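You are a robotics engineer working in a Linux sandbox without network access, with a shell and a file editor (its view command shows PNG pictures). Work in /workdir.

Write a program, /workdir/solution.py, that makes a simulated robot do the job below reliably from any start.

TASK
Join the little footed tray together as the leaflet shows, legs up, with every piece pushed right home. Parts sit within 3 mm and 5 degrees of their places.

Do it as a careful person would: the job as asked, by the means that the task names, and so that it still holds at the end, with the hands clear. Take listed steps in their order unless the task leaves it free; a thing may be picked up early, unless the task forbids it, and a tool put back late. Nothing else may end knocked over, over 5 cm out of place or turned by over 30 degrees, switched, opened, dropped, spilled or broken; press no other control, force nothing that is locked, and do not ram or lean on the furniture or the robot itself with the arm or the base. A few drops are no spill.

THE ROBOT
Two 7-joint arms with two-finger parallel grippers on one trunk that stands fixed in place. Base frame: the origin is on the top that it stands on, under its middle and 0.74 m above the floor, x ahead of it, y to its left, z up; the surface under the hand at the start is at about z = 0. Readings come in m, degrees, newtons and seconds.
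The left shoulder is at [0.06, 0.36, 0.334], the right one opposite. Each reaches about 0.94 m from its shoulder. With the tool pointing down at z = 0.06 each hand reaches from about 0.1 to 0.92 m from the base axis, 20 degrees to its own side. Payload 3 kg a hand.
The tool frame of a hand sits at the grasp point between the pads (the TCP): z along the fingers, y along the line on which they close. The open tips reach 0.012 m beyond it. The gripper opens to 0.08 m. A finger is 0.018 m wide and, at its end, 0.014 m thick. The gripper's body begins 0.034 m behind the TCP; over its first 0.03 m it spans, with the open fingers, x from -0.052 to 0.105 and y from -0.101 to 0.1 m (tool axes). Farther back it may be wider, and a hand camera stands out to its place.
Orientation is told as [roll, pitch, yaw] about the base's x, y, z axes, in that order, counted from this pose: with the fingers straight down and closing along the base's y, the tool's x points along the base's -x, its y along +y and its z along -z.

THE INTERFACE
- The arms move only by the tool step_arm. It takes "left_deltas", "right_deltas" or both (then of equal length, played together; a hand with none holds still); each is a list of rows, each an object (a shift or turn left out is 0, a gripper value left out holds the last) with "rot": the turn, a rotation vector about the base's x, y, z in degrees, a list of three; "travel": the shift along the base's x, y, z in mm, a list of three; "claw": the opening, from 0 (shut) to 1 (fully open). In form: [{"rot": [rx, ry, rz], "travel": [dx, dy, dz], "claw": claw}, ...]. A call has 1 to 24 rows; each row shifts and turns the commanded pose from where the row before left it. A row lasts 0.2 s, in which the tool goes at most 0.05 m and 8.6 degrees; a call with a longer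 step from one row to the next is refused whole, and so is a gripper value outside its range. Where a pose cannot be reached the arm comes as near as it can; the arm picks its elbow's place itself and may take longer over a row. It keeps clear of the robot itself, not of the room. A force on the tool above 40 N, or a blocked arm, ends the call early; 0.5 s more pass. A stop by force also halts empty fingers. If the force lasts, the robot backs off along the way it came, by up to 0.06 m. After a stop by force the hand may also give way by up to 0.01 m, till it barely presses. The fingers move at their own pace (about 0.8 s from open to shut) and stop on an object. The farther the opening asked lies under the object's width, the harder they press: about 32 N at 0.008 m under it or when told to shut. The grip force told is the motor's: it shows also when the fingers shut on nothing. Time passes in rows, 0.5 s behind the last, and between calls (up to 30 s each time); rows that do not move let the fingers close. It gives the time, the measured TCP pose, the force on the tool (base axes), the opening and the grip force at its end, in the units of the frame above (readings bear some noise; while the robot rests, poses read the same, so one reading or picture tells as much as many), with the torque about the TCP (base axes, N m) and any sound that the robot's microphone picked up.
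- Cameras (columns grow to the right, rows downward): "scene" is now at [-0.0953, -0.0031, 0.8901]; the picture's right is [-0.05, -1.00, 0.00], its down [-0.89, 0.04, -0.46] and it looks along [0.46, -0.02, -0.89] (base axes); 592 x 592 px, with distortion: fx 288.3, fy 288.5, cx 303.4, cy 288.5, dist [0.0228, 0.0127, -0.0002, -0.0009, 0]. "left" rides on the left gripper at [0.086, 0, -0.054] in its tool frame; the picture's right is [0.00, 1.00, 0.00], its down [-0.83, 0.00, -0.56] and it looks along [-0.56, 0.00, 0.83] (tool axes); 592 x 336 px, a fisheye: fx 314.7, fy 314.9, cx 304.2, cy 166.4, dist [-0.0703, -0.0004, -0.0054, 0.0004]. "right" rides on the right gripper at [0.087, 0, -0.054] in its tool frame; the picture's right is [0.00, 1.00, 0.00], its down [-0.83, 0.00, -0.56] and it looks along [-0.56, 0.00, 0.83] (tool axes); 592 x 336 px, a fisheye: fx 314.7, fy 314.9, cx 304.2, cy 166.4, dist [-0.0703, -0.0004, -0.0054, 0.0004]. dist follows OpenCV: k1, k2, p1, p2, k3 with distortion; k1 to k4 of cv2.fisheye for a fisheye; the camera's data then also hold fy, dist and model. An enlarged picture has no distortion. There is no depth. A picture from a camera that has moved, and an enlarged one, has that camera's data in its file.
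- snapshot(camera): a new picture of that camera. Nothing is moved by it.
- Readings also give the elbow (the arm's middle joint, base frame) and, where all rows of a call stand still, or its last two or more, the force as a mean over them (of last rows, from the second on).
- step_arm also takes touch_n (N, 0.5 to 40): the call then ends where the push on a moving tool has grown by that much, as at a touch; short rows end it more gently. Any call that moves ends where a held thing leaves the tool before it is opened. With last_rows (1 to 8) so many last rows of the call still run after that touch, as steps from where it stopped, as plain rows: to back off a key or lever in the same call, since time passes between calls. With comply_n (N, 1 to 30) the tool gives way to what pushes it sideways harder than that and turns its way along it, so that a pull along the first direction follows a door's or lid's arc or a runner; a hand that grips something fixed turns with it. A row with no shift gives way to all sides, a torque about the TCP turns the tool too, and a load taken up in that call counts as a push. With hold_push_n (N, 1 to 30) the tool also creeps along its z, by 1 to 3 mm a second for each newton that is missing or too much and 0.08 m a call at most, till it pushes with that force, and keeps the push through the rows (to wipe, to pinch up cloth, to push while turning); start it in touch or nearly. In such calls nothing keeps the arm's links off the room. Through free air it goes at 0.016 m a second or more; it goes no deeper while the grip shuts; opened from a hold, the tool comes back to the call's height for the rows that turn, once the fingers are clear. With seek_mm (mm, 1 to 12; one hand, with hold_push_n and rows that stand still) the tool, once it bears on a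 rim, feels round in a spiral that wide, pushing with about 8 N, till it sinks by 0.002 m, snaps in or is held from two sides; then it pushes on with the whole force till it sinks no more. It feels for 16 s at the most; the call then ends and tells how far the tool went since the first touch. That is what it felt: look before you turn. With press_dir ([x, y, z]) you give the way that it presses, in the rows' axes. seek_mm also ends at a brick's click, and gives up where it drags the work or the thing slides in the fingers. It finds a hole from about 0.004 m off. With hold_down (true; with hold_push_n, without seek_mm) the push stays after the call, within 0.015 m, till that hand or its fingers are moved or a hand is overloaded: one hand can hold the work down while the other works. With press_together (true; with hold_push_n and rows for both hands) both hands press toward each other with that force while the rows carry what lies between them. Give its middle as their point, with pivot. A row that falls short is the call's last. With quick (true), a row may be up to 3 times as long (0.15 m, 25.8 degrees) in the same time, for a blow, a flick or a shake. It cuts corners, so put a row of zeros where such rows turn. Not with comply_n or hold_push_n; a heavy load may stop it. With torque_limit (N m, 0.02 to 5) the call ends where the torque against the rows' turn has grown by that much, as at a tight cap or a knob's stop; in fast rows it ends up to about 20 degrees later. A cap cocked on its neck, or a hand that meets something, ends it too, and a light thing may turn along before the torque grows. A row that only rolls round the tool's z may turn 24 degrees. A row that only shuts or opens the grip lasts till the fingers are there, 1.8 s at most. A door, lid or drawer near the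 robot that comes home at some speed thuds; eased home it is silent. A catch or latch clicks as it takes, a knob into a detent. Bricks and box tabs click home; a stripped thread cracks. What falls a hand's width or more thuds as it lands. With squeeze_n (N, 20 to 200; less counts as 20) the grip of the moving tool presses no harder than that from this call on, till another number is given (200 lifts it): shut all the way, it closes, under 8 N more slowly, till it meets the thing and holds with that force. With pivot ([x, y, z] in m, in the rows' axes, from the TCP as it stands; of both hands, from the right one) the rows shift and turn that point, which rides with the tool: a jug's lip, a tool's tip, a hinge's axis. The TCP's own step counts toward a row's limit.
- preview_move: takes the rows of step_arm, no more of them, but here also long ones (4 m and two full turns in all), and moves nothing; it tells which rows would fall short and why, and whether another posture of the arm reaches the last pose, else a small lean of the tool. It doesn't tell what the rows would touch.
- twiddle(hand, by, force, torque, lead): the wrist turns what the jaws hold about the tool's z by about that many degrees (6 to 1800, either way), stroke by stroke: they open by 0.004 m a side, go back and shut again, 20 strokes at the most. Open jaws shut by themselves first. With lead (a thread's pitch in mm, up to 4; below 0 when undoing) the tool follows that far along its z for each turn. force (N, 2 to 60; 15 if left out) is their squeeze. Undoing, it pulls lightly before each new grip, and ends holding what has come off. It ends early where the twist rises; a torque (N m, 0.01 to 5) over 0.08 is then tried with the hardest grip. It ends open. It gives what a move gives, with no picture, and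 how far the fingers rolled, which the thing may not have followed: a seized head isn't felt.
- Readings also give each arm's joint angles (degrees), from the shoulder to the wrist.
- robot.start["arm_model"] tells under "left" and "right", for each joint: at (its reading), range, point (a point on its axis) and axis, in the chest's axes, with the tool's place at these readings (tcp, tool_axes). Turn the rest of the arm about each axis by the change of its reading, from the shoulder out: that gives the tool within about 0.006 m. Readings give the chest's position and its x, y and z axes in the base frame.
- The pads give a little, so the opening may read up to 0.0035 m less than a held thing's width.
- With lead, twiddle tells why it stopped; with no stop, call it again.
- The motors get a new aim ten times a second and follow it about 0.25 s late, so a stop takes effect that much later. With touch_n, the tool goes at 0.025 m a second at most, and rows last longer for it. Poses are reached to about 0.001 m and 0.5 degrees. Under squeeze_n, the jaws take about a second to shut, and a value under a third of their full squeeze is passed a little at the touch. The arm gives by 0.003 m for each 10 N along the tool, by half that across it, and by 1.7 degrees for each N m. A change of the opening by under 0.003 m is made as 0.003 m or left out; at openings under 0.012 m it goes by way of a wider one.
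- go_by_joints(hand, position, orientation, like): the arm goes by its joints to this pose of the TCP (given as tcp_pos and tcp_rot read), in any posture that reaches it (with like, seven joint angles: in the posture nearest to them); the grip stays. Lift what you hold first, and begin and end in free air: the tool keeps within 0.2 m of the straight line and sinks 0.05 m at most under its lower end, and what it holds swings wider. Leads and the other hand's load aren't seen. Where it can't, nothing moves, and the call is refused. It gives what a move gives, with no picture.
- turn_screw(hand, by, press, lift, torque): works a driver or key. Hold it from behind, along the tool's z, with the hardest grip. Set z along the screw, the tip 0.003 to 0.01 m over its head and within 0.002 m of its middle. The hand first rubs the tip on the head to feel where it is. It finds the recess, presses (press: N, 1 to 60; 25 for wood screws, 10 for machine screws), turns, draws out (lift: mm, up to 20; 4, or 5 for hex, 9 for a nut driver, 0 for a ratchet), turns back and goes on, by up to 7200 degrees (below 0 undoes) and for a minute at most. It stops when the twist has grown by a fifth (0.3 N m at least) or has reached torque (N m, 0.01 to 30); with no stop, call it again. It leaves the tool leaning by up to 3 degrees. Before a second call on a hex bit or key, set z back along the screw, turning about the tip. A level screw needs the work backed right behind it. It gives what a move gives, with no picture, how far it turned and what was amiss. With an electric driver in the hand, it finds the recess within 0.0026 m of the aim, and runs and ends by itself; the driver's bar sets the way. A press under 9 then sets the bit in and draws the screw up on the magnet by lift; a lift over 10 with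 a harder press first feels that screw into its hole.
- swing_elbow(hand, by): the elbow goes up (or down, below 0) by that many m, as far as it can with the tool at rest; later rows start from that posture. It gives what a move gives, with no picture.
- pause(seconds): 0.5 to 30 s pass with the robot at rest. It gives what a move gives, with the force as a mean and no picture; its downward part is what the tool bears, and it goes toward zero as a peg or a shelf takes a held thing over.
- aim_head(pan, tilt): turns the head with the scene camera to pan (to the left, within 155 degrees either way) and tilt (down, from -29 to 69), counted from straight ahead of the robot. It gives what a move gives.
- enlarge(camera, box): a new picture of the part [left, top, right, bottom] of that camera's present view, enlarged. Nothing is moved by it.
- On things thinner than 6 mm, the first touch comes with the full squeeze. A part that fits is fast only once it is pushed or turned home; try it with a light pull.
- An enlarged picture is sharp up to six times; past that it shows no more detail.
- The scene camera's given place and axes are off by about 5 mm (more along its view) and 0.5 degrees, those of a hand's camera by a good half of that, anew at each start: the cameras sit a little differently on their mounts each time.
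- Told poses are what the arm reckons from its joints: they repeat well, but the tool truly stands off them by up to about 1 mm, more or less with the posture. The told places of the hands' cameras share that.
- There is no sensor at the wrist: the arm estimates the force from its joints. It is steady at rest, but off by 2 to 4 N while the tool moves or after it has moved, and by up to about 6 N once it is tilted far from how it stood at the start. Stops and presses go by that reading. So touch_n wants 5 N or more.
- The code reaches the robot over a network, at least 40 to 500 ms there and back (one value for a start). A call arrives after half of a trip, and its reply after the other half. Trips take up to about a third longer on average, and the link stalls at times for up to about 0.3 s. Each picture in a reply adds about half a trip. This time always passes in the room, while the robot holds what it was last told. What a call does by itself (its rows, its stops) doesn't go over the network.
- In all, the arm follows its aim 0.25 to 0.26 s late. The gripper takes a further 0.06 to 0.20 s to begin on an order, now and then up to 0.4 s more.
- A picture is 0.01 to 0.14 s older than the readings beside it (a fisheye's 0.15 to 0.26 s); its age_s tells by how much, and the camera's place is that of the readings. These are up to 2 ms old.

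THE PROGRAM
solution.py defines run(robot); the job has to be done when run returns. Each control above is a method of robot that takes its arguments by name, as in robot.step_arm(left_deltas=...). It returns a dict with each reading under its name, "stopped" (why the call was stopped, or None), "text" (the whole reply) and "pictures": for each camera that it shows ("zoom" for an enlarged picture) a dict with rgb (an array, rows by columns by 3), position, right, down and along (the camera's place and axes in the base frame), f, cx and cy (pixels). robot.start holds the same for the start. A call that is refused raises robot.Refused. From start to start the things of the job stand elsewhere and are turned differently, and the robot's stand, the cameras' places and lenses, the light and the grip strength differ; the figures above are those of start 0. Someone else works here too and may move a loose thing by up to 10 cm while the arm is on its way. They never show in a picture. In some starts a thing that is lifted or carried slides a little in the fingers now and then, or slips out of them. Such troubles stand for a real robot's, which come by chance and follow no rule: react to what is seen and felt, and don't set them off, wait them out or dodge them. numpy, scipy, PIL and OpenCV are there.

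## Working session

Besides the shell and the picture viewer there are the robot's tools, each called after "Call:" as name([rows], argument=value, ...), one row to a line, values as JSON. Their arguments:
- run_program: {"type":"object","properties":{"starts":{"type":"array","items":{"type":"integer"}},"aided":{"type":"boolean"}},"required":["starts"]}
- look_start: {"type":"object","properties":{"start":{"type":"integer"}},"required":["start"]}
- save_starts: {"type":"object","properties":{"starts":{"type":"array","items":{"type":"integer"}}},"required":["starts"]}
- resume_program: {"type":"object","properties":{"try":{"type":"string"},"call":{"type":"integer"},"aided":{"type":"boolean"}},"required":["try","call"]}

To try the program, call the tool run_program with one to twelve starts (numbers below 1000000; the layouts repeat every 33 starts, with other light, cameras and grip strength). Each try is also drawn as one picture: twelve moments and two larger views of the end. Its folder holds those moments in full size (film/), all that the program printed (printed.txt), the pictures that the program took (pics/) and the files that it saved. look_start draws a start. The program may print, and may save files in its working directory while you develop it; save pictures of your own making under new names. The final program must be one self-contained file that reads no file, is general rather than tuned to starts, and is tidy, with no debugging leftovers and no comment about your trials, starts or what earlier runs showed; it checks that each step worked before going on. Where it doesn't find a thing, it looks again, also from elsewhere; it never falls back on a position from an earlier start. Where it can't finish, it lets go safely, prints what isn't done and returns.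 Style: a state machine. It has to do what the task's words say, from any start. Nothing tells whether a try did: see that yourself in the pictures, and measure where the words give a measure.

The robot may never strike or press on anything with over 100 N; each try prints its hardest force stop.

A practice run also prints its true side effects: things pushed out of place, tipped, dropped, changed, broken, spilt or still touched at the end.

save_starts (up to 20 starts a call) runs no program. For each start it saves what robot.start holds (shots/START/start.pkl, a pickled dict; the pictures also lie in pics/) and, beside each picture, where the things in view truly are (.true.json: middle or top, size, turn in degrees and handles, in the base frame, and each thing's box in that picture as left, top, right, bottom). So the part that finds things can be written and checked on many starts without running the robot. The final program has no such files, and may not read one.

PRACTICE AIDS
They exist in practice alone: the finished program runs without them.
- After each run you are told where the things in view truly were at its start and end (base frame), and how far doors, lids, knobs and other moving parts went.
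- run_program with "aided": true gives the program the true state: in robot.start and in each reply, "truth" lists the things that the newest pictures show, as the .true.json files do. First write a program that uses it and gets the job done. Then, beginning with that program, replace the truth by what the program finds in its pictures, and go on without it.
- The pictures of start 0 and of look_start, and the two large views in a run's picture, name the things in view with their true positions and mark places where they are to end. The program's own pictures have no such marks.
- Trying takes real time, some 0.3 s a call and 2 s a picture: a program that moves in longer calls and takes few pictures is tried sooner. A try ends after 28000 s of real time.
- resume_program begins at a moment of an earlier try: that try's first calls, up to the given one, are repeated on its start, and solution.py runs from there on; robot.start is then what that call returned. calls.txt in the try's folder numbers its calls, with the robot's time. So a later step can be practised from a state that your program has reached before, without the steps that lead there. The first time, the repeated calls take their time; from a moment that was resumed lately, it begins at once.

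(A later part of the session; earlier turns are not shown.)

```bash
cd /workdir && cat src/f_plan.py
```

```text
# ---------------------------------------------------------------------------------------------
# Planning: which hand takes which piece, how, and where to
# ---------------------------------------------------------------------------------------------

MAX_STRAIN = 3.0  # beyond it, the robot is not even asked whether it reaches a pose
SAFE_HEIGHT = 155.0  # of the tool: its fingers are then above every piece, wherever it stands
PALM_ROOM, FINGER_ROOM, TRAVEL_ROOM = 4.0, 1.2, 18.0
GRIP_SLACK = 2.2  # how much of that room a grip may lose by turning out other than planned
LOAD_ROOM = 30.0  # round a carried piece, which may slide in the fingers
HOME = 1.8  # how far above its place a piece may seem to be and still count as right home

Grasp = namedtuple('Grasp', 'cost tool hold opening')
Seat = namedtuple('Seat', 'place goal')  # the goal is the piece's pose in the panel's frame
Job = namedtuple('Job', 'arm piece grasp target place', defaults=(None, None))  # the target is a tool pose
Handover = namedtuple('Handover', 'where grasp')  # the piece's pose in the air; the taker's grasp there
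CELL = 5.0
GRID = np.stack(np.meshgrid(np.arange(0, 1000, CELL), np.arange(-900, 900, CELL), indexing='ij'), -1)
DICE = np.random.default_rng(0)


def up_to(count, items):
    return itertools.islice(items, count)


def raised(frame, height):
    return shift(z=max(height - frame[2, 3], 0)) @ frame


def backed(tool, distance):
    return tool @ shift(z=-distance)


def retreat(tool):
    """The two stops on the hand's way back after letting go."""
    return [backed(tool, 35), shift(z=15) @ backed(tool, 65)]


def stand_off(tool):
    """Where the hand stops to look before it goes in along its own axis."""
    return backed(tool, np.clip((SAFE_HEIGHT - tool[2, 3]) / max(-tool[2, 2], 0.3), 70, 170))


def righted(kind, where, hold):
    """The pose of a piece that leans in its holder or its joint, once the fingers have stood it up."""
    closing = where[:3, :3] @ hold.axis
    if not kind.footed or where[2, 2] < 0.9 or hold.axis is Z:
        return where
    return pose(where[:3, 3], (swing(closing, closing * [1, 1, 0]) @ where)[:3, :3])


def squared(grip, hold, askew=False):
    """A piece's pose in the tool's frame, once the fingers have squared it up between them."""
    point, axis = transform(grip, hold.point), grip[:3, :3] @ hold.axis
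    aligned = axis * [0, 1, 1] if askew else np.sign(axis[1]) * Y
    return shift(*point * [1, 0, 1]) @ swing(axis, aligned) @ shift(*-point) @ grip


def grasps(kind, where):
    """Ways to take a piece at this pose from above, whether or not there is room for them."""
    found = []
    for hold, sign in itertools.product(kind.holds, (1, -1)):
        frame = righted(kind, where, hold)
        closing = sign * frame[:3, :3] @ hold.axis
        slope = abs(90 - angle_between(closing, Z))
        if slope > 50:
            continue
        for ease in (0, 0.35, 0.7, 1) if slope > 4 else (0,):
            across = unit(closing * [1, 1, 1 - ease])
            down = unit(across * across[2] - Z)
            upright = pose(transform(frame, hold.point), np.c_[np.cross(across, down), across, down])
            blind = hold.point[0] * (frame[:3, 0] @ upright[:3, 0]) < 0
            found += [Grasp(hold.cost + blind + abs(pitch) / 150 + ease * slope / 30,
                            upright @ turn(Y, pitch), hold, hold.width + 20)
                      for pitch in (0, -15, 15, -30, 30, -45, 45, -58, 58)]
    return found


def fitted_in(arm, grasp, piece, obstacles):
    """The grasp as deep and as wide open as there is room for; None if there is none."""
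    width, pinched = grasp.hold.width, Piece(piece.kind, righted(piece.kind, piece.pose, grasp.hold))
    near = [thing for thing in obstacles if clearance(fingers_shape(50), grasp.tool, [thing]) < 60]
    for tool in (backed(grasp.tool, distance) for distance in range(15)):
        if (clearance(fingers_shape(width), tool, near) < FINGER_ROOM
                or any(clearance(pad, tool, [pinched]) > -0.2 for pad in pad_shapes(width))):
            continue
        way_in = [backed(tool, distance) for distance in (0, 15, 35, 60, 100)]
        for spare in (20, 30, 13, 8):
            if clearance(fingers_shape(width + spare), way_in, near + [piece]) >= FINGER_ROOM:
                ways = way_in + [stand_off(tool)] + [shift(z=height) @ tool for height in (30, 70, 130)]
                if min(arm.room(ways, obstacles), arm.room(way_in, [piece])) < PALM_ROOM:
                    return None
                return grasp._replace(tool=tool, opening=width + spare)
    return None


def has_room(arm, tool, width, obstacles, slack=0.0):
    """Whether the hand can come down to this pose, open there and back off."""
    way = [shift(z=height) @ tool for height in (0, 20, 45, 80, 130)] + retreat(tool)
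    return (clearance(fingers_shape(round(width) + 14), way, obstacles) >= FINGER_ROOM - slack
            and arm.room(way, obstacles) >= PALM_ROOM - slack)


def lift_strain(arm, tools):
    """The strain at the tool poses, above them and behind them, whichever is most."""
    return arm.strain([tools, shift(z=110) @ tools, retreat(tools)[1]]).max(0)


def grip_of(job):
    """The piece's pose in the tool's frame, once it is grasped."""
    return squared(inverse(job.grasp.tool) @ job.piece.pose, job.grasp.hold)


def hesitation(piece):
    """A random cost that grows with the failures at a piece, so that other ways get their turn."""
    return piece.failures * DICE.uniform(0.1, 0.5)


def on_grid(values, points):
    """The values of a map over GRID under the points."""
    cells = np.clip(np.round((points[..., :2] - GRID[0, 0]) / CELL).astype(int), 0, np.array(values.shape) - 1)
    return values[cells[..., 0], cells[..., 1]]


def rest_poses(piece, grip, width):
    """A held piece lowered to the ground at the origin: on a face that the fingers leave free, or as it hangs."""
    hanging, length = TOOL_DOWN @ grip, piece.kind.long_axis
    level = swing(piece.pose[:3, :3] @ length, piece.pose[:3, :3] @ length * [1, 1, 0]) @ piece.pose
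    faces = [face for face in np.r_[np.eye(3), -np.eye(3)] if face @ length == 0 or face @ length * length[2] > 0]
    poses = [swing(hanging[:3, :3] @ face, Z) @ hanging for face in faces]
    for where in sorted(poses, key=lambda where: lean(where @ inverse(grip)))[:2] + [level]:
        corners = transform(where, piece.shape.corners)
        where = shift(*-corners.mean(0)[:2], -corners[:, 2].min()) @ where
        jutting = 2 * FINGER_ROOM - clearance(fingers_shape(round(width) + 14), where @ inverse(grip), [TABLE])
        if jutting < 16:
            yield shift(z=max(jutting, 0)) @ where


def fingertip_poses(thing):
    """Tool poses that set the shut fingertips on top of a thing, the most central and upright first."""
    frame, length = thing.pose @ lengthwise(thing), np.ptp(thing.shape.corners, axis=0).max()
    for share, pitch, yaw in itertools.product((0, -0.2, 0.2, -0.35, 0.35), (0, -25, 25), range(0, 360, 30)):
        above = transform(frame, share * length * X) + 200 * Z
        top = above - cast(above, -Z[None], [thing])[0][0] * Z
        if np.isfinite(top).all():
            yield (shift(*top) @ turn(Z, heading(frame[:, 0]) + yaw) @ TOOL_DOWN @ turn(Y, pitch)
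                   @ shift(9 * np.sign(pitch), 0, -FINGER_TIP))


def meeting_poses(giver, taker, giver_tool, taker_tool):
    """Poses in the air for a piece with two tools on it (given in its frame), easiest first."""
    wrists = [transform(tool, -200 * Z) for tool in (giver_tool, taker_tool)]
    up = unit(-giver_tool[:3, 2] - taker_tool[:3, 2])
    leftward = unit(np.cross(np.cross(up, (wrists[0] - wrists[1]) * giver.sign), up))
    frame = pose((giver_tool[:3, 3] + taker_tool[:3, 3]) / 2, np.c_[np.cross(leftward, up), leftward, up])
    poses = np.array([shift(x, y, z) @ turn(Z, yaw) @ inverse(frame) for x in (560, 480, 400) for y in (-90, 0, 90)
                      for z in (230, 330) for yaw in (-25, 0, 25)])
    strains = np.maximum(giver.strain(poses @ giver_tool), taker.strain(poses @ taker_tool))
    return [poses[n] for n in np.argsort(strains + poses[:, 2, 3] / 2000) if strains[n] < 0.8]


def hands_part(giver_tool, giver_gap, taker_tool, taker_gap):
    """Whether two hands on one piece keep clear of each other, also on their ways in and out."""
    for tool, gap, other, other_gap in ((giver_tool, giver_gap, taker_tool, taker_gap),
                                        (taker_tool, taker_gap, giver_tool, giver_gap)):
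        way = [backed(tool, distance) for distance in (0, 20, 45, 80)]
        still = [Thing('palm', PALM, other), Thing('fingers', fingers_shape(round(other_gap)), other)]
        if min(clearance(shape, way, still) for shape in (PALM, fingers_shape(round(gap)))) < 6:
            return False
    return True


class Bench:
    """What is known to be where, and what follows from it for the hands."""

    def __init__(self):
        self.panel, self.boards, self.leaflet, self.pieces = None, [], None, []

    def things(self, *without):
        everything = [self.panel, self.leaflet] + self.boards + [p for p in self.pieces if not p.lost]
        return [thing for thing in everything if thing and thing not in without]

    def obstacles(self, *without):
        return self.things(*without) + [TRUNK, TABLE]

    def tray(self):
        return [self.panel] + [piece for piece in self.pieces if piece.place is not None]

    def stocked(self, board):
        """The board with the pieces that are still on their stands."""
        return [board] + [piece for piece in self.loose()
                          if any(coincide(piece, piece.pose, board.pose @ where, 4, 8) for where in piece.kind.shelf)]

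    def lost(self, kind=None):
        return [piece for piece in self.pieces if piece.lost and kind in (None, piece.kind)]

    def strays(self):
        """The loose pieces that lie on the tray."""
        space = Thing('tray', TRAY_SPACE, self.panel.pose)
        return [piece for piece in self.loose() if clearance(piece.shape, piece.pose, [space]) < 0]

    def loose(self, kind=None):
        return [p for p in self.pieces if p.place is None and not p.lost and kind in (None, p.kind)]

    def seats(self, kind):
        taken = [piece.place for piece in self.pieces if piece.kind is kind]
        return [Seat(place, where @ spin) for place, where in enumerate(kind.places) if place not in taken
                for spin in kind.symmetries]

    def vacancies(self, kind):
        """The poses of the free places and of the empty stands."""
        stands = [board.pose @ where for board in self.boards for where in kind.shelf]
        return ([self.panel.pose @ seat.goal for seat in self.seats(kind)[::len(kind.symmetries)]]
                + [where for where in stands if not any(coincide(p, p.pose, where) for p in self.loose(kind))])

    def next_kind(self):
        return next((kind for kind in LEAFLET_ORDER if self.seats(kind)), None)

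    def misfit(self, piece):
        """The seat nearest to where the piece is, and how far its worst corner is from there."""
        kind, local = piece.kind, inverse(self.panel.pose) @ piece.pose
        seats = [Seat(place, where @ spin) for place, where in enumerate(kind.places) for spin in kind.symmetries]
        errors = [transform(local, kind.shape.corners) - transform(seat.goal, kind.shape.corners) for seat in seats]
        best = int(np.argmin([np.linalg.norm(error, axis=1).max() for error in errors]))
        return seats[best], errors[best]

    def seat_of(self, piece, height, top=np.inf):
        """The seat that the piece is in: no corner (up to its own height top) is more than height above home."""
        seat, errors = self.misfit(piece)
        errors = errors[piece.shape.corners[:, 2] < top]
        inside = np.linalg.norm(errors[:, :2], axis=1).max() < 5.0 and -3.5 < errors[:, 2].max() < height
        return seat if inside and not piece.lost else None

    def joint_of(self, piece):
        """The seat in whose joint a piece of the present step sticks, be it askew or not right home."""
        return self.seat_of(piece, piece.kind.bite, top=15) if piece.kind is self.next_kind() else None

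    def book(self, piece, height=HOME):
        """Notes whether the piece is joined: that is, whether it sits right home in a place."""
        seat, piece.place = self.seat_of(piece, height), None
        if seat:
            piece.place, piece.pose = seat.place, self.panel.pose @ seat.goal

    def burdens(self, piece):
        """The other loose pieces that are in the way of lifting this one."""
        lifted = [shift(z=height) @ piece.pose for height in (6, 15, 30)]
        return [other for other in self.loose()
                if other is not piece and clearance(piece.shape, lifted, [other]) < -1.5]

    def blockers(self, arms, piece):
        """The loose pieces that lie on a piece, or else the fewest without which it could be taken."""
        near = [other for other in self.loose()
                if other is not piece and clearance(piece.shape, piece.pose, [other]) < 95]
        found = self.burdens(piece)
        for count in (1, 2, 3):
            if not found and any(self.takings(arms, [piece], *near)):
                groups = [group for group in itertools.combinations(near, count)
                          if any(self.takings(arms, [piece], *group))]
                found = [other for other in near if any(other in group for group in groups)]
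        return found

    def seat_strains(self, arm, kind, grips):
        """The free seats, the tool's pose at each for each grip, and the strain there."""
        seats = self.seats(kind)
        tools = self.panel.pose @ np.array([seat.goal for seat in seats]) @ inverse(grips)[:, None]
        return seats, tools, lift_strain(arm, tools)

    def placements(self, arm, piece, grip, width, preferred=None, slack=0.0):
        """The seats that a piece can be brought to with this grip, with the tool's pose there, best first."""
        seats, (tools,), (strains,) = self.seat_strains(arm, piece.kind, [grip])
        costs = strains + [0.6 * (seat.place != preferred) for seat in seats]
        others = [other for other in self.loose() if other is not piece]
        return ((seats[n], tools[n]) for n in np.argsort(costs)
                if strains[n] < MAX_STRAIN and has_room(arm, tools[n], width, self.obstacles(piece), slack)
                and clearance(piece.shape, [shift(z=z) @ tools[n] @ grip for z in (0, 30, 60)], others) > 2)

    def ranked_jobs(self, arms, pieces):
        """Jobs that take a piece to a place in one go, cheapest first, whether or not there is room."""
        options, table = [], np.full((len(pieces), len(pieces[0].kind.places)), 12.0)
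        for (row, piece), arm in itertools.product(enumerate(pieces), arms):
            ways = grasps(piece.kind, piece.pose)
            tools = np.array([grasp.tool for grasp in ways])
            seats, ends, strains = self.seat_strains(arm, piece.kind, inverse(tools) @ piece.pose)
            at_piece = lift_strain(arm, tools)[:, None]
            costs = strains + at_piece + np.array([[grasp.cost + hesitation(piece)] for grasp in ways])
            costs += np.linalg.norm(ends[..., :3, 3] - tools[:, None, :3, 3], axis=2) / 1000
            costs += np.abs(tools[:, None, :3, 0] - ends[..., :3, 0]).sum(2) / 30 + lean(ends) / 70
            for way, number in np.argwhere(np.maximum(strains, at_piece) < MAX_STRAIN):
                place = seats[number].place
                options.append((costs[way, number], row, place, arm, ways[way]))
                table[row, place] = min(table[row, place], costs[way, number])
        shares = set(zip(*linear_sum_assignment(table ** 2)))
        options.sort(key=lambda option: option[0] + 0.6 * (option[1:3] not in shares))
        jobs = {}
        for _, row, place, arm, grasp in options:
            jobs.setdefault((arm, id(grasp)), Job(arm, pieces[row], grasp, place=place))
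        return jobs.values()

    def feasible(self, jobs, *ignored):
        """Those of the jobs that the hand has room for, with their grasps fitted in."""
        for job in jobs:
            grasp = fitted_in(job.arm, job.grasp, job.piece, self.obstacles(job.piece, *ignored))
            if grasp:
                yield job._replace(grasp=grasp)

    def takings(self, arms, pieces, *ignored):
        """Jobs that just take one of the pieces up, easiest first."""
        options = []
        for arm, piece in itertools.product(arms, pieces):
            ways = grasps(piece.kind, piece.pose)
            strains = lift_strain(arm, np.array([grasp.tool for grasp in ways]))
            options += [(strain + grasp.cost + hesitation(piece), Job(arm, piece, grasp))
                        for strain, grasp in zip(strains, ways) if strain < MAX_STRAIN]
        return self.feasible((job for _, job in sorted(options, key=lambda option: option[0])), *ignored)

    def jobs(self, arms, pieces):
        """Ways to go on with one of the pieces, best first: straight to its seat, by way of the other
        hand, by laying it or its neighbour elsewhere, or by dragging it to where it can be taken."""
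        free = [piece for piece in pieces if not self.burdens(piece)]
        due = [piece for piece in free if piece.kind is self.next_kind()]
        for job in self.feasible(self.ranked_jobs(arms, due) if due else []):
            for _, tool in up_to(2, self.placements(job.arm, job.piece, grip_of(job), job.grasp.hold.width, job.place)):
                yield job._replace(target=tool)
        for job in up_to(40, self.takings(arms, due)):
            taker = arms[job.arm is arms[0]]
            for where, _ in up_to(1, self.handovers(job.arm, taker, job.piece, grip_of(job), job.grasp.hold.width)):
                yield job._replace(target=where @ inverse(grip_of(job)))
        yield from self.clearings(arms, free)
        for piece in pieces:
            yield from self.clearings(arms, [other for other in self.blockers(arms, piece) if not self.burdens(other)])
        for piece in pieces:
            yield from self.draggings(arms, piece)

    def handovers(self, giver, taker, piece, grip, width):
        """Ways to pass a piece to the other hand such that this one can bring it to a seat."""
        ways_up = {round(spin[2, 2]): spin for spin in piece.kind.symmetries}.values()
        ways = [grasp._replace(tool=inverse(spin) @ grasp.tool)
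                for spin in ways_up for grasp in grasps(piece.kind, spin)]
        _, tools, strains = self.seat_strains(taker, piece.kind, inverse([grasp.tool for grasp in ways]))
        costs = (strains + lean(tools) / 70).min(1) + [grasp.cost for grasp in ways]
        for grasp in (ways[n] for n in np.argsort(costs) if strains[n].min() < strains.min() + 1.2):
            if (not hands_part(inverse(grip), width + 14, grasp.tool, grasp.opening)
                    or clearance(PALM, grasp.tool, [Thing('piece', piece.shape, np.eye(4))]) < PALM_ROOM
                    or not any(self.placements(taker, piece, inverse(grasp.tool), grasp.hold.width))):
                continue
            for meeting in meeting_poses(giver, taker, inverse(grip), grasp.tool)[:12]:
                hands = ((giver, meeting @ inverse(grip)), (taker, meeting @ grasp.tool))
                if all(arm.room([tool, backed(tool, 90)], self.obstacles(piece)) > TRAVEL_ROOM for arm, tool in hands):
                    yield Handover(meeting, grasp._replace(tool=meeting @ grasp.tool))
                    break

    def on_table(self, points):
        """Whether the points are surely over the table: between the things that stand on it."""
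        feet = [transform(thing.pose, thing.shape.corners)[:, :2] for thing in self.things(*self.pieces)]
        return Delaunay(np.concatenate(feet + [ARM_BASES])).find_simplex(points[..., :2]) >= 0

    def ground(self, piece):
        """Maps over GRID: the height, the way to the next step or the table's rim, and that to tall things."""
        eye = 1e5 * Z
        rays = unit(np.c_[GRID.reshape(-1, 2), np.zeros(GRID.size // 2)] - eye)
        heights = (eye[2] + cast(eye, rays, self.obstacles(piece))[0] * rays[:, 2]).reshape(GRID.shape[:2])
        flat = self.on_table(GRID) & (heights < 9) & (ndimage.morphological_gradient(heights, 2) < 1)
        return heights, CELL * ndimage.distance_transform_edt(flat), CELL * ndimage.distance_transform_edt(heights < 45)

    def free_spots(self, arm, piece, grip, width):
        """Tool poses that lay a held piece in the open, on the table or on a board."""
        heights, margins, openness = self.ground(piece)
        points = np.r_[piece.shape.corners, inner_points(piece.shape, 40, DICE)]
        for rest in rest_poses(piece, grip, width):
            spots = np.array([turn(Z, yaw) @ rest for yaw in range(0, 360, 10)])[DICE.integers(36, size=20000)]
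            spots[:, :3, 3] += DICE.choice(np.dstack([GRID, heights])[margins > 12], len(spots))
            under = points @ spots[:, :3, :3].transpose(0, 2, 1) + spots[:, None, :3, 3]
            margin, tools = on_grid(margins, under).min(1), spots @ inverse(grip)
            costs = lift_strain(arm, tools) + np.linalg.norm(spots[:, :2, 3] - piece.middle[:2], axis=1) / 900
            costs -= np.minimum(margin, 35) / 50 + np.minimum(on_grid(openness, under).mean(1), 130) / 100
            for tool in tools[margin > 9][np.argsort(costs[margin > 9])[:250]]:
                if lift_strain(arm, tool) < MAX_STRAIN and has_room(arm, tool, width, self.obstacles(piece)):
                    yield tool

    def clearings(self, arms, pieces):
        """Jobs that lay one of the pieces elsewhere."""
        for job in up_to(10, self.takings(arms, pieces)):
            for tool in up_to(2, self.free_spots(job.arm, job.piece, grip_of(job), job.grasp.hold.width)):
                yield job._replace(target=tool)

    def carried_by(self, thing):
        """The thing with all that is joined to it."""
        return self.tray() if thing is self.panel else [thing]

    def frees(self, arms, piece, thing, move):
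        """Whether the piece could be taken after that move of a thing."""
        group, before = self.carried_by(thing), thing.pose
        move_together(group, move @ before)
        freed = any(self.takings(arms, [piece]))
        move_together(group, before)
        return freed

    def draggings(self, arms, piece):
        """Jobs that draw the piece or the tray along under the shut fingertips, till the piece can be taken."""
        for thing, distance in [(piece, 15), (piece, 30), (piece, 55), (piece, 80), (self.panel, 15), (self.panel, 30),
                                (piece, 120), (piece, 170)]:
            others = self.obstacles(*self.carried_by(thing))
            for bearing in heading((thing.pose @ lengthwise(thing))[:, 0]) + DICE.permutation(range(0, 360, 30)):
                move = shift(*turn(Z, bearing)[:3, 0] * distance)
                way = line_between(shift(z=3) @ thing.pose, shift(z=3) @ move @ thing.pose, 10)
                if (clearance(thing.shape, way, others) < 0 or not self.on_table(transform(move, thing.middle))
                        or not self.frees(arms, piece, thing, move)):
                    continue
                for tool, arm in itertools.product(fingertip_poses(thing), arms):
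                    stops = line_between(tool, move @ tool, 20)
                    if (lift_strain(arm, np.array([tool] + stops)).max() < 1.2
                            and has_room(arm, tool, 0, self.obstacles(thing))
                            and all(has_room(arm, stop, 0, others) for stop in stops)):
                        yield Job(arm, thing, Grasp(0, tool, None, 0), move @ tool)
                        break

    def viewpoints(self, arm, point, distance, count=3):
        """Tool poses from which the hand's camera sees a point, from directions far apart."""
        found = []
        for yaw in range(0, 360, 15):
            tool = shift(*point) @ turn(Z, yaw) @ TOOL_DOWN @ shift(*-(HAND_CAMERA + distance * HAND_CAMERA_AXIS))
            eye = transform(tool, HAND_CAMERA)
            walls = [thing for thing in (self.leaflet, TRUNK) if thing]
            if (arm.strain(tool) < 0.5 and cast(eye, unit(point - eye)[None], walls)[0][0] > distance
                    and min(arm.room([tool], self.obstacles()),
                            clearance(fingers_shape(80), tool, self.obstacles())) > TRAVEL_ROOM):
                found.append(tool)
        found.sort(key=lambda tool: arm.polar(tool)[5])
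        chosen = [found[int(n)] for n in np.unique(np.linspace(0, len(found) - 1, count).round())] if found else []
        ends = [abs(arm.polar(tool)[5] - arm.polar(arm.aim)[5]) for tool in chosen]
        return chosen[::-1] if chosen and ends[-1] < ends[0] else chosen
```

```bash
cd /workdir && cat src/b_kinds.py; ls runs/031_start105 runs/031_start105/pics | head -30; cat runs/031_start105/printed.txt; cat runs/031_start106/printed.txt
```

```text
# A hold: the axis that the fingers close along, the point between them, the width there, and a
# cost. Long pieces are best held off their middle, so that the hand's camera sees their near end.
Hold = namedtuple('Hold', 'axis point width cost')


class Kind:
    """One sort of piece: its shape, its places on the panel and how it may be held."""

    def __init__(self, name, shape, places, symmetries, holds, entry, shelf=(), long_axis=X):
        self.name, self.shape, self.places, self.symmetries = name, shape, places, symmetries
        self.holds = holds
        self.entry = entry  # how far above its place it first meets the joint
        self.bite = 0.62 * entry  # from this height down, the joint guides it
        self.shelf = shelf  # where such pieces are laid out on a board
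        self.long_axis = long_axis
        self.footed = all(spin[2, 2] > 0 for spin in symmetries)  # it stands on a tongue or a tenon


def row_of_holds(axis, height, width, offsets):
    return [Hold(axis, np.array([side * x, 0, height]), width, 0.15 * rank + (x > 60))
            for rank, x in enumerate(offsets) for side in (-1, 1)]


def apron_holds(length, offsets):
    return row_of_holds(Y, 24.0, 8, offsets) + row_of_holds(Z, 16.5, 33, [0.2 * length])


def bar_holds(width, height, offsets):
    return row_of_holds(Y, height / 2, width, offsets) + row_of_holds(Z, height / 2, height, offsets)


HALF_TURNS = [np.eye(4), turn(Z, 180)]
QUARTER_TURNS = [turn(Z, angle) for angle in (0, 90, 180, 270)]
CROSSWISE = turn(Z, 90)


def either_way_up(height):
    return HALF_TURNS + [spin @ shift(z=height) @ turn(X, 180) for spin in HALF_TURNS]


LONG_APRON = Kind('long apron', apron_shape(182.7), [shift(0, y, 12) for y in (-70, 70)], HALF_TURNS,
                  apron_holds(183, (14, 36, 72)), 8, [shift(0, -55, 8)])
SHORT_APRON = Kind('short apron', apron_shape(116.7), [shift(x, 0, 12) @ CROSSWISE for x in (-103, 103)],
                   HALF_TURNS, apron_holds(117, (2, 24, 36)), 8, [shift(0, -112, 8)])
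LEG = Kind('leg', leg_shape(), [shift(x, y, 12) for x in (-103, 103) for y in (-70, 70)], QUARTER_TURNS,
           [Hold(axis, np.array([0, 0, z]), width, cost) for axis in (X, Y)
            for z, width, cost in ((95.0, 16, 0), (80.0, 16, 0.3), (40.0, 22, 0.5))],
           8, [shift(x, -2, 10) for x in (-100, 100)], long_axis=Z)
STRETCHER = Kind('stretcher', bar_shape(237.6, 26.7, 10.5, 17, 103), [shift(0, y, 75.6) for y in (-70, 70)],
                 either_way_up(10.5), bar_holds(26.7, 10.5, (40, 50, 60, 2, 85, 107)), 57, [shift(0, 55, 16.4)])
RUNNER = Kind('foot runner', bar_shape(189.6, 21.9, 13.8, 10.6, 70),
              [shift(x, 0, 120.3) @ CROSSWISE for x in (-103, 103)],
              either_way_up(13.8), bar_holds(21.9, 13.8, (4, 18, 32, 46, 82)), 13)
LEAFLET_ORDER = (LONG_APRON, SHORT_APRON, LEG, STRETCHER, RUNNER)
RUNNER_REST = shift(0, 116, 16)  # a runner may have rolled off it
LOADED_BOARD = merged([Thing('board', BOARD, np.eye(4))]
                      + [Thing(kind.name, kind.shape, where) for kind in LEAFLET_ORDER for where in kind.shelf])


class Piece(Thing):
    def __init__(self, kind, where, lost=False):
        super().__init__(kind.name, kind.shape, where)
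        self.kind, self.lost = kind, lost
        self.place = None  # its number among the kind's places, once it is joined
        self.failures = 0


# ---------------------------------------------------------------------------------------------
# The robot's own body
# ---------------------------------------------------------------------------------------------

FULL_OPENING = 80.0
FINGER_TIP = 12.0
TOOL_DOWN = pose(axes=np.diag([-1.0, 1.0, -1.0]))
HAND_CAMERA = np.array([86.0, 0.0, -54.0])
HAND_CAMERA_AXIS = np.array([-0.563, 0.0, 0.827])

PALM = Shape([block(46, 202, -105, -34, tone=VAGUE), block(64, 64, -110, -88, tone=VAGUE),
              block(90, 90, -200, -106, tone=VAGUE), block(66, 160, -146, -106, 55, tone=VAGUE),
              block(36, 28, -81, -43, 93, tone=VAGUE), block(62, 16, -98, -63, 53, tone=VAGUE),
              block(32, 36, -79, -40, -38, tone=VAGUE)])
WRIST_CENTRE = np.array([88.0, 0.0, -207.0])
WRIST = Shape([block(200, 160, -290, -145, 55, tone=VAGUE), block(55, 130, -330, -190, 177, tone=VAGUE),
               block(55, 130, -380, -240, 232, tone=VAGUE)])  # its x points to the shoulder
UPPER_ARM, FOREARM = 327.0, 393.0
ELBOW = Shape([block(380, 180, -90, 90, tone=VAGUE)])  # of an arm that is stretched along x, with some spare


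@lru_cache(maxsize=None)
def fingers_shape(gap):
    return Shape([block(18, thickness, top, bottom, 0, side * (gap + thickness) / 2, PLAIN)
                  for thickness, top, bottom in ((14, -12, FINGER_TIP), (21, -22, -12), (27, -34, -22))
                  for side in (-1, 1)])


@lru_cache(maxsize=None)
def pad_shapes(gap):
    """The parts of the two pads that have to lie on a piece for a sure hold."""
    return [Shape([block(10, 2, -12, FINGER_TIP - 4.5, 0, side * gap / 2)]) for side in (-1, 1)]


TABLE = Thing('table', Shape([block(4000, 4000, -100, 0, tone=PLAIN)]), np.eye(4))
ARM_BASES = [(60, -360), (60, 360)]
TRUNK = Thing('trunk', Shape([block(130, 130, 0, 420, tone=VAGUE)]
                             + [block(230, 190, 0, 140, x - 40, y, VAGUE) for x, y in ARM_BASES]
                             + [block(150, 150, 140, 420, x, y, VAGUE) for x, y in ARM_BASES]), np.eye(4))
runs/031_start105:
calls.txt
film
film.png
pics
printed.txt
solution.py

runs/031_start105/pics:
000_left.json
000_left.png
000_right.json
000_right.png
000_scene.json
000_scene.png
004_scene.json
004_scene.png
005_zoom.json
005_zoom.png
006_zoom.json
006_zoom.png
007_zoom.json
007_zoom.png
009_scene.json
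009_scene.png
010_zoom.json
010_zoom.png
015_zoom.json
015_zoom.png
020_zoom.json
Joined a long apron.
Joined a long apron.
Joined a short apron.
Joined a short apron.
Joined a leg.
Joined a leg.
Joined a leg.
Setback: the right arm was stopped: stopped in row 4 (right hand): the held thing left the tool; the commanded pose is now the measured one.
Joined a leg.
Joined a stretcher.
Joined a stretcher.
Joined a foot runner.
Setback: the fingers missed the foot runner.
Setback: the right arm fell short.
Setback: the right arm fell short.
Setback: the right arm fell short.
Setback: the right arm fell short.
Setback: the right arm fell short.
Setback: the right arm fell short.
Setback: the right arm fell short.
Setback: the right arm fell short.
Setback: the right arm fell short.
Setback: the right arm fell short.
Setback: the right arm fell short.
Setback: the right arm fell short.
Setback: the right arm fell short.
Setback: the right arm fell short.
Setback: the right arm fell short.
Setback: the right arm fell short.
Setback: the right arm was stopped: stopped in row 24 (right hand): the held thing left the tool; the commanded pose is now the measured one.
Setback: the stretcher is not where it was.
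Not joined: 2 x long apron, 2 x short apron, 4 x leg, 2 x stretcher, 2 x foot runner
Joined a long apron.
Joined a long apron.
Setback: the right arm was stopped: stopped in row 4 (right hand): the held thing left the tool; the commanded pose is now the measured one.
Joined a short apron.
Setback: there is no spot for the short apron.
Setback: there is no spot for the short apron.
Setback: there is no spot for the short apron.
Setback: there is no spot for the short apron.
Setback: there is no spot for the short apron.
Setback: there is no spot for the short apron.
Setback: there is no spot for the short apron.
Setback: there is no spot for the short apron.
Setback: there is no spot for the short apron.
Setback: there is no spot for the short apron.
Setback: there is no spot for the short apron.
Setback: there is no spot for the short apron.
Setback: there is no spot for the short apron.
Setback: there is no spot for the short apron.
Setback: there is no spot for the short apron.
Setback: there is no spot for the short apron.
Setback: there is no spot for the short apron.
Setback: there is no spot for the short apron.
Setback: there is no spot for the short apron.
Setback: there is no spot for the short apron.
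Not joined: 1 x short apron, 4 x leg, 2 x stretcher, 2 x foot runner
```

```bash
cd /workdir && wc -l runs/031_start105/calls.txt && awk 'NR>=500 && NR<=640' runs/031_start105/calls.txt | cut -c1-200
```

```text
1329 runs/031_start105/calls.txt
500 868.1 s step_arm
501 869.6 s step_arm
502 871.0 s step_arm
503 872.7 s pause
504 875.3 s step_arm
505 875.4 s preview_move
506 877.9 s step_arm
507 879.0 s pause
508 879.1 s enlarge
509 879.3 s preview_move
510 881.9 s step_arm
511 883.1 s pause
512 883.2 s enlarge
513 883.4 s preview_move
514 886.0 s step_arm
515 887.1 s pause
516 887.3 s enlarge
517 892.8 s preview_move
518 898.2 s step_arm
519 901.0 s step_arm
520 902.6 s go_by_joints
521 902.7 s preview_move
522 908.1 s step_arm
523 909.2 s step_arm
524 910.3 s pause
525 910.4 s enlarge
526 910.6 s preview_move
527 914.8 s step_arm
528 916.0 s pause
529 916.1 s enlarge
530 916.3 s preview_move
531 920.9 s step_arm
532 922.0 s pause
533 922.2 s enlarge
534 925.9 s preview_move
535 931.3 s step_arm
536 934.5 s step_arm
537 946.2 s preview_move
538 951.6 s step_arm
539 955.5 s step_arm
540 960.7 s step_arm
541 962.7 s step_arm
542 963.7 s step_arm
543 965.1 s step_arm
544 970.9 s step_arm
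545 971.0 s preview_move
546 973.3 s step_arm
547 974.4 s pause
548 974.5 s enlarge
549 974.7 s preview_move
550 977.4 s step_arm
551 978.5 s pause
552 978.6 s enlarge
553 978.9 s preview_move
554 981.5 s step_arm
555 982.6 s pause
556 982.7 s enlarge
557 984.6 s preview_move
558 989.5 s step_arm
559 989.6 s preview_move
560 995.2 s step_arm
561 996.2 s step_arm
562 997.4 s pause
563 997.5 s enlarge
564 997.7 s preview_move
565 1001.9 s step_arm
566 1003.1 s pause
567 1003.2 s enlarge
568 1003.4 s preview_move
569 1008.0 s step_arm
570 1009.1 s pause
571 1009.2 s enlarge
572 1013.1 s preview_move
573 1018.5 s step_arm
574 1021.7 s step_arm
575 1027.1 s preview_move
576 1030.5 s step_arm
577 1031.6 s pause
578 1031.7 s enlarge
579 1033.1 s step_arm
580 1040.5 s step_arm
581 1042.1 s step_arm
582 1043.5 s step_arm
583 1043.9 s preview_move
584 1049.5 s step_arm
585 1054.3 s step_arm
586 1054.4 s preview_move
587 1058.7 s step_arm
588 1059.8 s pause
589 1059.9 s enlarge
590 1061.1 s pause
591 1061.3 s enlarge
592 1063.1 s step_arm
593 1066.2 s step_arm
594 1067.6 s step_arm
595 1069.0 s step_arm
596 1071.0 s step_arm
597 1072.3 s step_arm
598 1072.4 s preview_move
599 1078.0 s step_arm
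600 1079.8 s step_arm
601 1081.5 s go_by_joints
602 1081.7 s preview_move
603 1087.4 s step_arm
604 1088.7 s step_arm
605 1089.9 s step_arm
606 1091.5 s pause
607 1093.7 s step_arm
608 1099.3 s step_arm
609 1100.3 s step_arm
610 1100.4 s enlarge
611 1104.1 s preview_move
612 1109.7 s step_arm
613 1110.9 s step_arm
614 1112.1 s step_arm
615 1113.7 s pause
616 1115.9 s step_arm
617 1121.5 s step_arm
618 1122.5 s step_arm
619 1122.6 s enlarge
620 1126.4 s preview_move
621 1131.9 s step_arm
622 1133.1 s step_arm
623 1134.4 s step_arm
624 1136.0 s pause
625 1138.3 s step_arm
626 1143.8 s step_arm
627 1144.8 s step_arm
628 1145.0 s enlarge
629 1148.5 s preview_move
630 1154.0 s step_arm
631 1155.2 s step_arm
632 1156.5 s step_arm
633 1158.1 s pause
634 1160.4 s step_arm
635 1165.9 s step_arm
636 1166.9 s step_arm
637 1167.0 s enlarge
638 1170.2 s preview_move
639 1175.7 s step_arm
640 1176.9 s step_arm
```

```bash
cd /workdir && cat src/a_geometry.py | sed -n 1,294p
```

```text
"""Joins the little footed tray, legs up, in the order of its leaflet.

Lengths are in millimetres, angles in degrees and poses are 4x4 matrices in the base frame.
Every thing has a block model whose edges are fitted to the pictures; the same models keep the
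hands clear. A state machine (class Assembler) takes the pieces one by one from look to check.
"""
import itertools
from collections import Counter, namedtuple
from contextlib import suppress
from functools import lru_cache

import cv2
import numpy as np
from numpy.linalg import inv as inverse
from scipy import ndimage
from scipy.optimize import linear_sum_assignment
from scipy.spatial import Delaunay
from scipy.spatial.transform import Rotation

# ---------------------------------------------------------------------------------------------
# Geometry
# ---------------------------------------------------------------------------------------------

X, Y, Z = np.eye(3)


def unit(vectors):
    return vectors / np.maximum(np.linalg.norm(vectors, axis=-1, keepdims=True), 1e-9)


def pose(position=(0, 0, 0), axes=np.eye(3)):
    result = np.eye(4)
    result[:3, :3], result[:3, 3] = axes, position
    return result


def shift(x=0.0, y=0.0, z=0.0):
    return pose((x, y, z))


def motion(twist):
    """The pose for a shift (first three numbers) and a rotation vector (last three)."""
    return pose(twist[:3], Rotation.from_rotvec(twist[3:], degrees=True).as_matrix())


def turn(axis, angle):
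    return motion(np.r_[0, 0, 0, np.asarray(axis) * angle])


def transform(frame, points):
    return points @ frame[:3, :3].T + frame[:3, 3]


def difference(start, end):
    """Shift and rotation vector, in base axes, that lead from one pose to the other."""
    rotation = Rotation.from_matrix(end[:3, :3] @ start[:3, :3].T)
    return np.r_[end[:3, 3] - start[:3, 3], rotation.as_rotvec(degrees=True)]


def displaced(frame, twist):
    """The pose after a shift and a rotation about its own origin, both in base axes."""
    return pose(frame[:3, 3] + twist[:3], motion(twist)[:3, :3] @ frame[:3, :3])


def apart(first, second):
    """Distance and angle between two poses."""
    return np.linalg.norm(difference(first, second).reshape(2, 3), axis=1)


def angle_between(first, second):
    return np.degrees(np.arccos(np.clip(unit(first) @ unit(second), -1, 1)))


def swing(start, end):
    """The shortest rotation that takes one direction to the other."""
    return turn(unit(np.cross(start, end)), angle_between(start, end))


def heading(vector):
    return np.degrees(np.arctan2(vector[1], vector[0]))


def wrapped(angle, middle=0.0):
    return (angle - middle + 180) % 360 - 180 + middle


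def levelled(frame):
    """The pose that stands flat on the table below the given one."""
    return shift(*frame[:2, 3]) @ turn(Z, heading(frame[:3, 0]))


def ramp(value, low, high):
    return np.clip((value - low) / (high - low), 0, 1)


# ---------------------------------------------------------------------------------------------
# Block models
# ---------------------------------------------------------------------------------------------

PLAIN, VAGUE, RED = 0.0, 0.5, 1.0  # how red a surface looks; the pieces are lacquered red


def block(length, width, bottom, top, x=0.0, y=0.0, tone=RED):
    return [x - length / 2, y - width / 2, bottom, x + length / 2, y + width / 2, top, tone]


def loop(corners):
    return list(zip(corners, corners[1:] + corners[:1]))


def rim(box, z):
    x0, y0, _, x1, y1 = box[:5]
    return loop([(x0, y0, z), (x1, y0, z), (x1, y1, z), (x0, y1, z)])


def wireframe(box):
    bottom, top = rim(box, box[2]), rim(box, box[5])
    return bottom + top + [(low[0], high[0]) for low, high in zip(bottom, top)]


class Shape:
    """Axis-parallel blocks, and points along the lines that show as edges in a picture."""

    def __init__(self, blocks, lines=(), slack=1.0):
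        self.blocks = np.array(blocks, float)
        self.low, self.high, self.tones = self.blocks[:, :3], self.blocks[:, 3:6], self.blocks[:, 6]
        self.bounds = self.low.min(0), self.high.max(0)
        self.middle = np.mean(self.bounds, 0)
        self.corners = np.array(list(itertools.product(*np.transpose(self.bounds))))
        self.lines = np.array(lines, float).reshape(-1, 2, 3)
        self.slack = slack  # how deep a line may lie within the blocks
        points, tangents = [], []
        for start, end in self.lines:
            count = int(np.clip(np.sqrt(np.linalg.norm(end - start)) * 1.5, 2, 22))
            points += [start + (end - start) * (k + 1) / (count + 1) for k in range(count)]
            tangents += [unit(end - start)] * count
        self.points, self.tangents = np.reshape(points, (-1, 3)), np.reshape(tangents, (-1, 3))


class Thing:
    def __init__(self, name, shape, where):
        self.name, self.shape, self.pose = name, shape, where

    @property
    def middle(self):
        return transform(self.pose, self.shape.middle)


def move_together(things, where):
    """Puts the first thing at a pose; the others keep their places on it."""
    change = where @ inverse(things[0].pose)
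    for thing in things:
        thing.pose = change @ thing.pose


def merged(things):
    """One shape, in the first thing's frame, for things that stand square to each other."""
    blocks, lines = [], []
    for thing in things:
        shape, where = thing.shape, inverse(things[0].pose) @ thing.pose
        ends = transform(where, shape.low), transform(where, shape.high)
        blocks.append(np.c_[np.minimum(*ends), np.maximum(*ends), shape.tones])
        lines.append(transform(where, shape.lines))
    return Shape(np.concatenate(blocks), np.concatenate(lines), slack=2.0)


def entry_depths(origin, rays, low, high):
    """Where each ray enters each block; infinite where it misses."""
    steps = 1 / np.where(np.abs(rays) < 1e-9, 1e-9, rays)
    near, far = 0.0, np.inf
    for axis in range(3):
        first = steps[:, axis, None] * (low[:, axis] - origin[axis])
        second = steps[:, axis, None] * (high[:, axis] - origin[axis])
        near = np.maximum(near, np.minimum(first, second))
        far = np.minimum(far, np.maximum(first, second))
    return np.where(near < far, near, np.inf)


def cast(origin, rays, things):
    """Depth and tone of what each ray meets first."""
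    depth, tone = np.full(len(rays), np.inf), np.full(len(rays), PLAIN)
    for thing in things:
        shape = thing.shape
        start, local = transform(inverse(thing.pose), origin), rays @ thing.pose[:3, :3]
        outer = entry_depths(start, local, shape.bounds[0][None], shape.bounds[1][None])[:, 0]
        index = np.flatnonzero(outer < depth)
        depths = entry_depths(start, local[index], shape.low, shape.high)
        nearer = depths.min(1) < depth[index]
        depth[index[nearer]] = depths.min(1)[nearer]
        tone[index[nearer]] = shape.tones[depths.argmin(1)[nearer]]
    return depth, tone


def within(points, things):
    """Which of the points lie inside a thing."""
    inside = np.zeros(points.shape[:-1], bool)
    for thing in things:
        shape, local = thing.shape, transform(inverse(thing.pose).astype(points.dtype), points)
        near = ((local > shape.bounds[0]) & (local < shape.bounds[1])).all(-1)
        inside[near] |= ((local[near, None] > shape.low) & (local[near, None] < shape.high)).all(-1).any(-1)
    return inside


def clearance(shape, poses, things):
    """The least room between a shape, at any of the poses, and the things (separating axes)."""
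    least = 100.0
    for thing in things:
        local = inverse(thing.pose) @ np.reshape(poses, (-1, 4, 4))
        corners = shape.corners @ local[:, :3, :3].transpose(0, 2, 1) + local[:, None, :3, 3]
        low, high = thing.shape.bounds
        local = local[np.maximum(corners.min(1) - high, low - corners.max(1)).max(1) < least]
        if not len(local):
            continue
        own = local[:, :3, :3].transpose(0, 2, 1)
        fixed = np.broadcast_to(np.eye(3), own.shape)
        crossed = unit(np.cross(own[:, :, None], fixed[:, None])).reshape(-1, 9, 3)
        axes = np.concatenate([own, fixed, crossed], 1).transpose(0, 2, 1)
        middles = (shape.low + shape.high) / 2 @ own + local[:, None, :3, 3]
        radii = (shape.high - shape.low) / 2 @ np.abs(own @ axes)
        other_middles = (thing.shape.low + thing.shape.high) / 2 @ axes
        other_radii = (thing.shape.high - thing.shape.low) / 2 @ np.abs(axes)
        gaps = np.abs((middles @ axes)[:, :, None] - other_middles[:, None])
        gaps -= radii[:, :, None] + other_radii[:, None]
        usable = np.linalg.norm(axes, axis=1)[:, None, None] > 0.5
        least = min(least, np.where(usable, gaps, -np.inf).max(3).min())
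    return least


# ---------------------------------------------------------------------------------------------
# The tray, its boards and its leaflet. A shape's origin is the middle of its underside.
# ---------------------------------------------------------------------------------------------

APRON_PROFILE = ((0, .12, .2, .31, .4, .49, .6, .75, .85, 1),
                 (33.3, 31.4, 29.2, 32.1, 33.4, 32.7, 30.6, 36.2, 38.5, 39.9))


def panel_shape():
    plate = block(269.7, 203.6, 0, 20)
    holes = [block(12.5, 12.5, 19, 20.05, x, y, VAGUE) for x in (-103, 103) for y in (-70, 70)]
    holes += [block(159.6, 8, 19, 20.05, 0, y, VAGUE) for y in (-70, 70)]
    holes += [block(8, 93.8, 19, 20.05, x, 0, VAGUE) for x in (-103, 103)]
    return Shape([plate] + holes, [line for box in [plate] + holes for line in rim(box, 20)])


def apron_shape(length):
    half = [(share * length / 2, height) for share, height in zip(*APRON_PROFILE)]
    top = [(-x, height) for x, height in half[:0:-1]] + half
    tongue = block(length - 24, 8, 0, 8, tone=PLAIN)
    blocks = [block(x1 - x0, 8, 8, (z0 + z1) / 2, (x0 + x1) / 2)
              for (x0, z0), (x1, z1) in zip(top, top[1:])]
    lines = rim(tongue, 0)
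    for y in (-4, 4):
        lines += loop([(-length / 2, y, 8.8)] + [(x, y, z) for x, z in top] + [(length / 2, y, 8.8)])
        lines += [((x, y, 0), (x, y, 8)) for x in (tongue[0], tongue[3])]
    for x in (-length / 2, length / 2):
        for z in (8.8, half[-1][1]):
            lines += [((x, -4, z), (x, 0, z)), ((x, 0, z), (x, 4, z))] * 2
    return Shape(blocks + [tongue], lines, slack=3.0)


def leg_shape():
    blocks = [block(12, 12, 0, 8, tone=PLAIN), block(21.2, 21.2, 8.6, 62.5), block(16, 16, 62.5, 106.8),
              block(10, 10, 106.8, 119.6, tone=PLAIN)]
    return Shape(blocks, [line for box in blocks for line in wireframe(box)])


def bar_shape(length, width, height, hole, spacing):
    bar = block(length, width, 0, height)
    holes = [block(hole, hole, -0.05, height + 0.05, x, 0, VAGUE) for x in (-spacing, spacing)]
    rims = [line for box in holes for z in (0, height) for line in rim(box, z)]
    return Shape([bar] + holes, wireframe(bar) + rims)


def board_shape():
    plate = block(269.7, 284.2, 0, 7.6, tone=PLAIN)
    rests = [(8, 22, 16, 50, 116), (10, 37, 16, 71, 55), (26, 26, 18, 100, -2)]
    rests += [(12, 6.5, 17, x, y + cheek) for x, y in ((50, -55), (30, -112)) for cheek in (-7.75, 7.75)]
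    blocks = [block(length, width, 8, top, side * x, y, PLAIN)
              for length, width, top, x, y in rests for side in (-1, 1)]
    return Shape([plate] + blocks, rim(plate, 7.6))


def leaflet_shape():
    plate = block(420, 193, 0, 4, tone=VAGUE)
    steps = np.linspace((-96.5, 2), (55, 263), 33)
    sheet = [[-210, y0 + 1, z0, 210, y1 + 3, z1, VAGUE] for (y0, z0), (y1, z1) in zip(steps, steps[1:])]
    edges = loop([(-210, -96.5, 2), (210, -96.5, 2), (210, 55, 263), (-210, 55, 263)])
    edges += [((-210, 96.5, 4), (210, 96.5, 4))] + [((x, -20, 4), (x, 96.5, 4)) for x in (-210, 210)]
    edges += [((x, 90, 4), (x, 50, 130)) for x in (-126, 126)]
    return Shape([plate] + sheet, edges, slack=400.0)


PANEL, BOARD, LEAFLET = panel_shape(), board_shape(), leaflet_shape()
TRAY_SPACE = Shape([block(262, 196, 20, 140)])
```

```bash
cd /workdir && ls runs/031_start105/pics/*.png | sed 's/.*\///' | awk -F_ '$1>=430 && $1<=640' | tr '\n' ' '; echo; awk 'NR>=440 && NR<=504' runs/031_start105/calls.txt | tr '\n' ';'; cat tools/mont.py
```

```text
430_zoom.png 434_zoom.png 442_zoom.png 450_zoom.png 451_zoom.png 464_zoom.png 465_zoom.png 472_zoom.png 480_zoom.png 481_zoom.png 486_zoom.png 487_zoom.png 499_zoom.png 500_zoom.png 504_zoom.png 508_zoom.png 512_zoom.png 520_zoom.png 528_zoom.png 529_zoom.png 542_zoom.png 543_zoom.png 549_zoom.png 559_zoom.png 563_zoom.png 567_zoom.png 577_zoom.png 581_zoom.png 585_zoom.png 601_zoom.png 605_zoom.png 609_zoom.png 617_zoom.png 621_zoom.png 625_zoom.png 632_zoom.png 
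440 761.6 s step_arm;441 763.2 s step_arm;442 764.1 s step_arm;443 768.9 s step_arm;444 770.3 s step_arm;445 771.3 s step_arm;446 772.6 s step_arm;447 774.6 s step_arm;448 776.0 s step_arm;449 777.1 s pause;450 777.3 s enlarge;451 777.7 s enlarge;452 778.4 s preview_move;453 782.6 s step_arm;454 783.7 s pause;455 783.9 s enlarge;456 784.1 s preview_move;457 788.7 s step_arm;458 789.8 s pause;459 790.0 s enlarge;460 790.2 s preview_move;461 794.4 s step_arm;462 795.5 s pause;463 795.7 s enlarge;464 800.2 s preview_move;465 805.6 s step_arm;466 806.6 s step_arm;467 806.9 s preview_move;468 812.2 s step_arm;469 813.3 s pause;470 813.4 s enlarge;471 815.2 s step_arm;472 821.2 s step_arm;473 822.6 s step_arm;474 824.1 s step_arm;475 824.2 s preview_move;476 829.1 s step_arm;477 830.2 s pause;478 830.4 s enlarge;479 830.7 s enlarge;480 832.3 s step_arm;481 833.2 s step_arm;482 834.8 s step_arm;483 835.6 s step_arm;484 838.0 s step_arm;485 839.4 s step_arm;486 840.5 s step_arm;487 841.7 s step_arm;488 843.7 s step_arm;489 845.1 s step_arm;490 846.3 s pause;491 846.4 s enlarge;492 846.8 s enlarge;493 847.3 s preview_move;494 851.8 s step_arm;495 853.2 s preview_move;496 858.7 s step_arm;497 859.8 s pause;498 860.0 s enlarge;499 861.8 s step_arm;500 868.1 s step_arm;501 869.6 s step_arm;502 871.0 s step_arm;503 872.7 s pause;504 875.3 s step_arm;import sys
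from PIL import Image
def mont(out, files, cols=2, scale=1.0):
    ims=[Image.open(f).convert('RGB') if isinstance(f,str) else Image.fromarray(f) for f in files]
    ims=[i.resize((int(i.width*scale),int(i.height*scale)),Image.LANCZOS) for i in ims]
    w=max(i.width for i in ims); h=max(i.height for i in ims)
    rows=(len(ims)+cols-1)//cols
    M=Image.new('RGB',(w*cols,h*rows))
    for k,i in enumerate(ims): M.paste(i,((k%cols)*w,(k//cols)*h))
    M.save(out)
if __name__=='__main__':
    mont(sys.argv[1],sys.argv[4:],int(sys.argv[2]),float(sys.argv[3]))
```

```bash
cd /workdir && P=runs/031_start105/pics; python tools/mont.py view/a.png 4 0.62 $(for n in 520 528 529 542 543 549 559 563 567 577 581 585; do echo $P/${n}_zoom.png; done); python -c "
from PIL import Image; print(Image.open('view/a.png').size)"; ls $P/*.png | sed 's/.*\///' | awk -F_ '$1>=632 && $1<=800' | tr '\n' ' '; cat $P/549_zoom.json
```

```text
(1468, 1101)
632_zoom.png 644_zoom.png 646_zoom.png 665_zoom.png 675_zoom.png 684_zoom.png 693_zoom.png 703_zoom.png 712_zoom.png 722_zoom.png 731_zoom.png 740_zoom.png 750_zoom.png 759_zoom.png 768_zoom.png 777_zoom.png 787_zoom.png 792_zoom.png 793_zoom.png {"position": [0.4063, 0.4412, 0.1853], "right": [0.9983, -0.0593, -0.0031], "down": [-0.0364, -0.6536, 0.756], "along": [-0.0468, -0.7545, -0.6545], "f": 406.6, "cx": 315.5, "cy": 291.9, "age_s": 0.225}
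```

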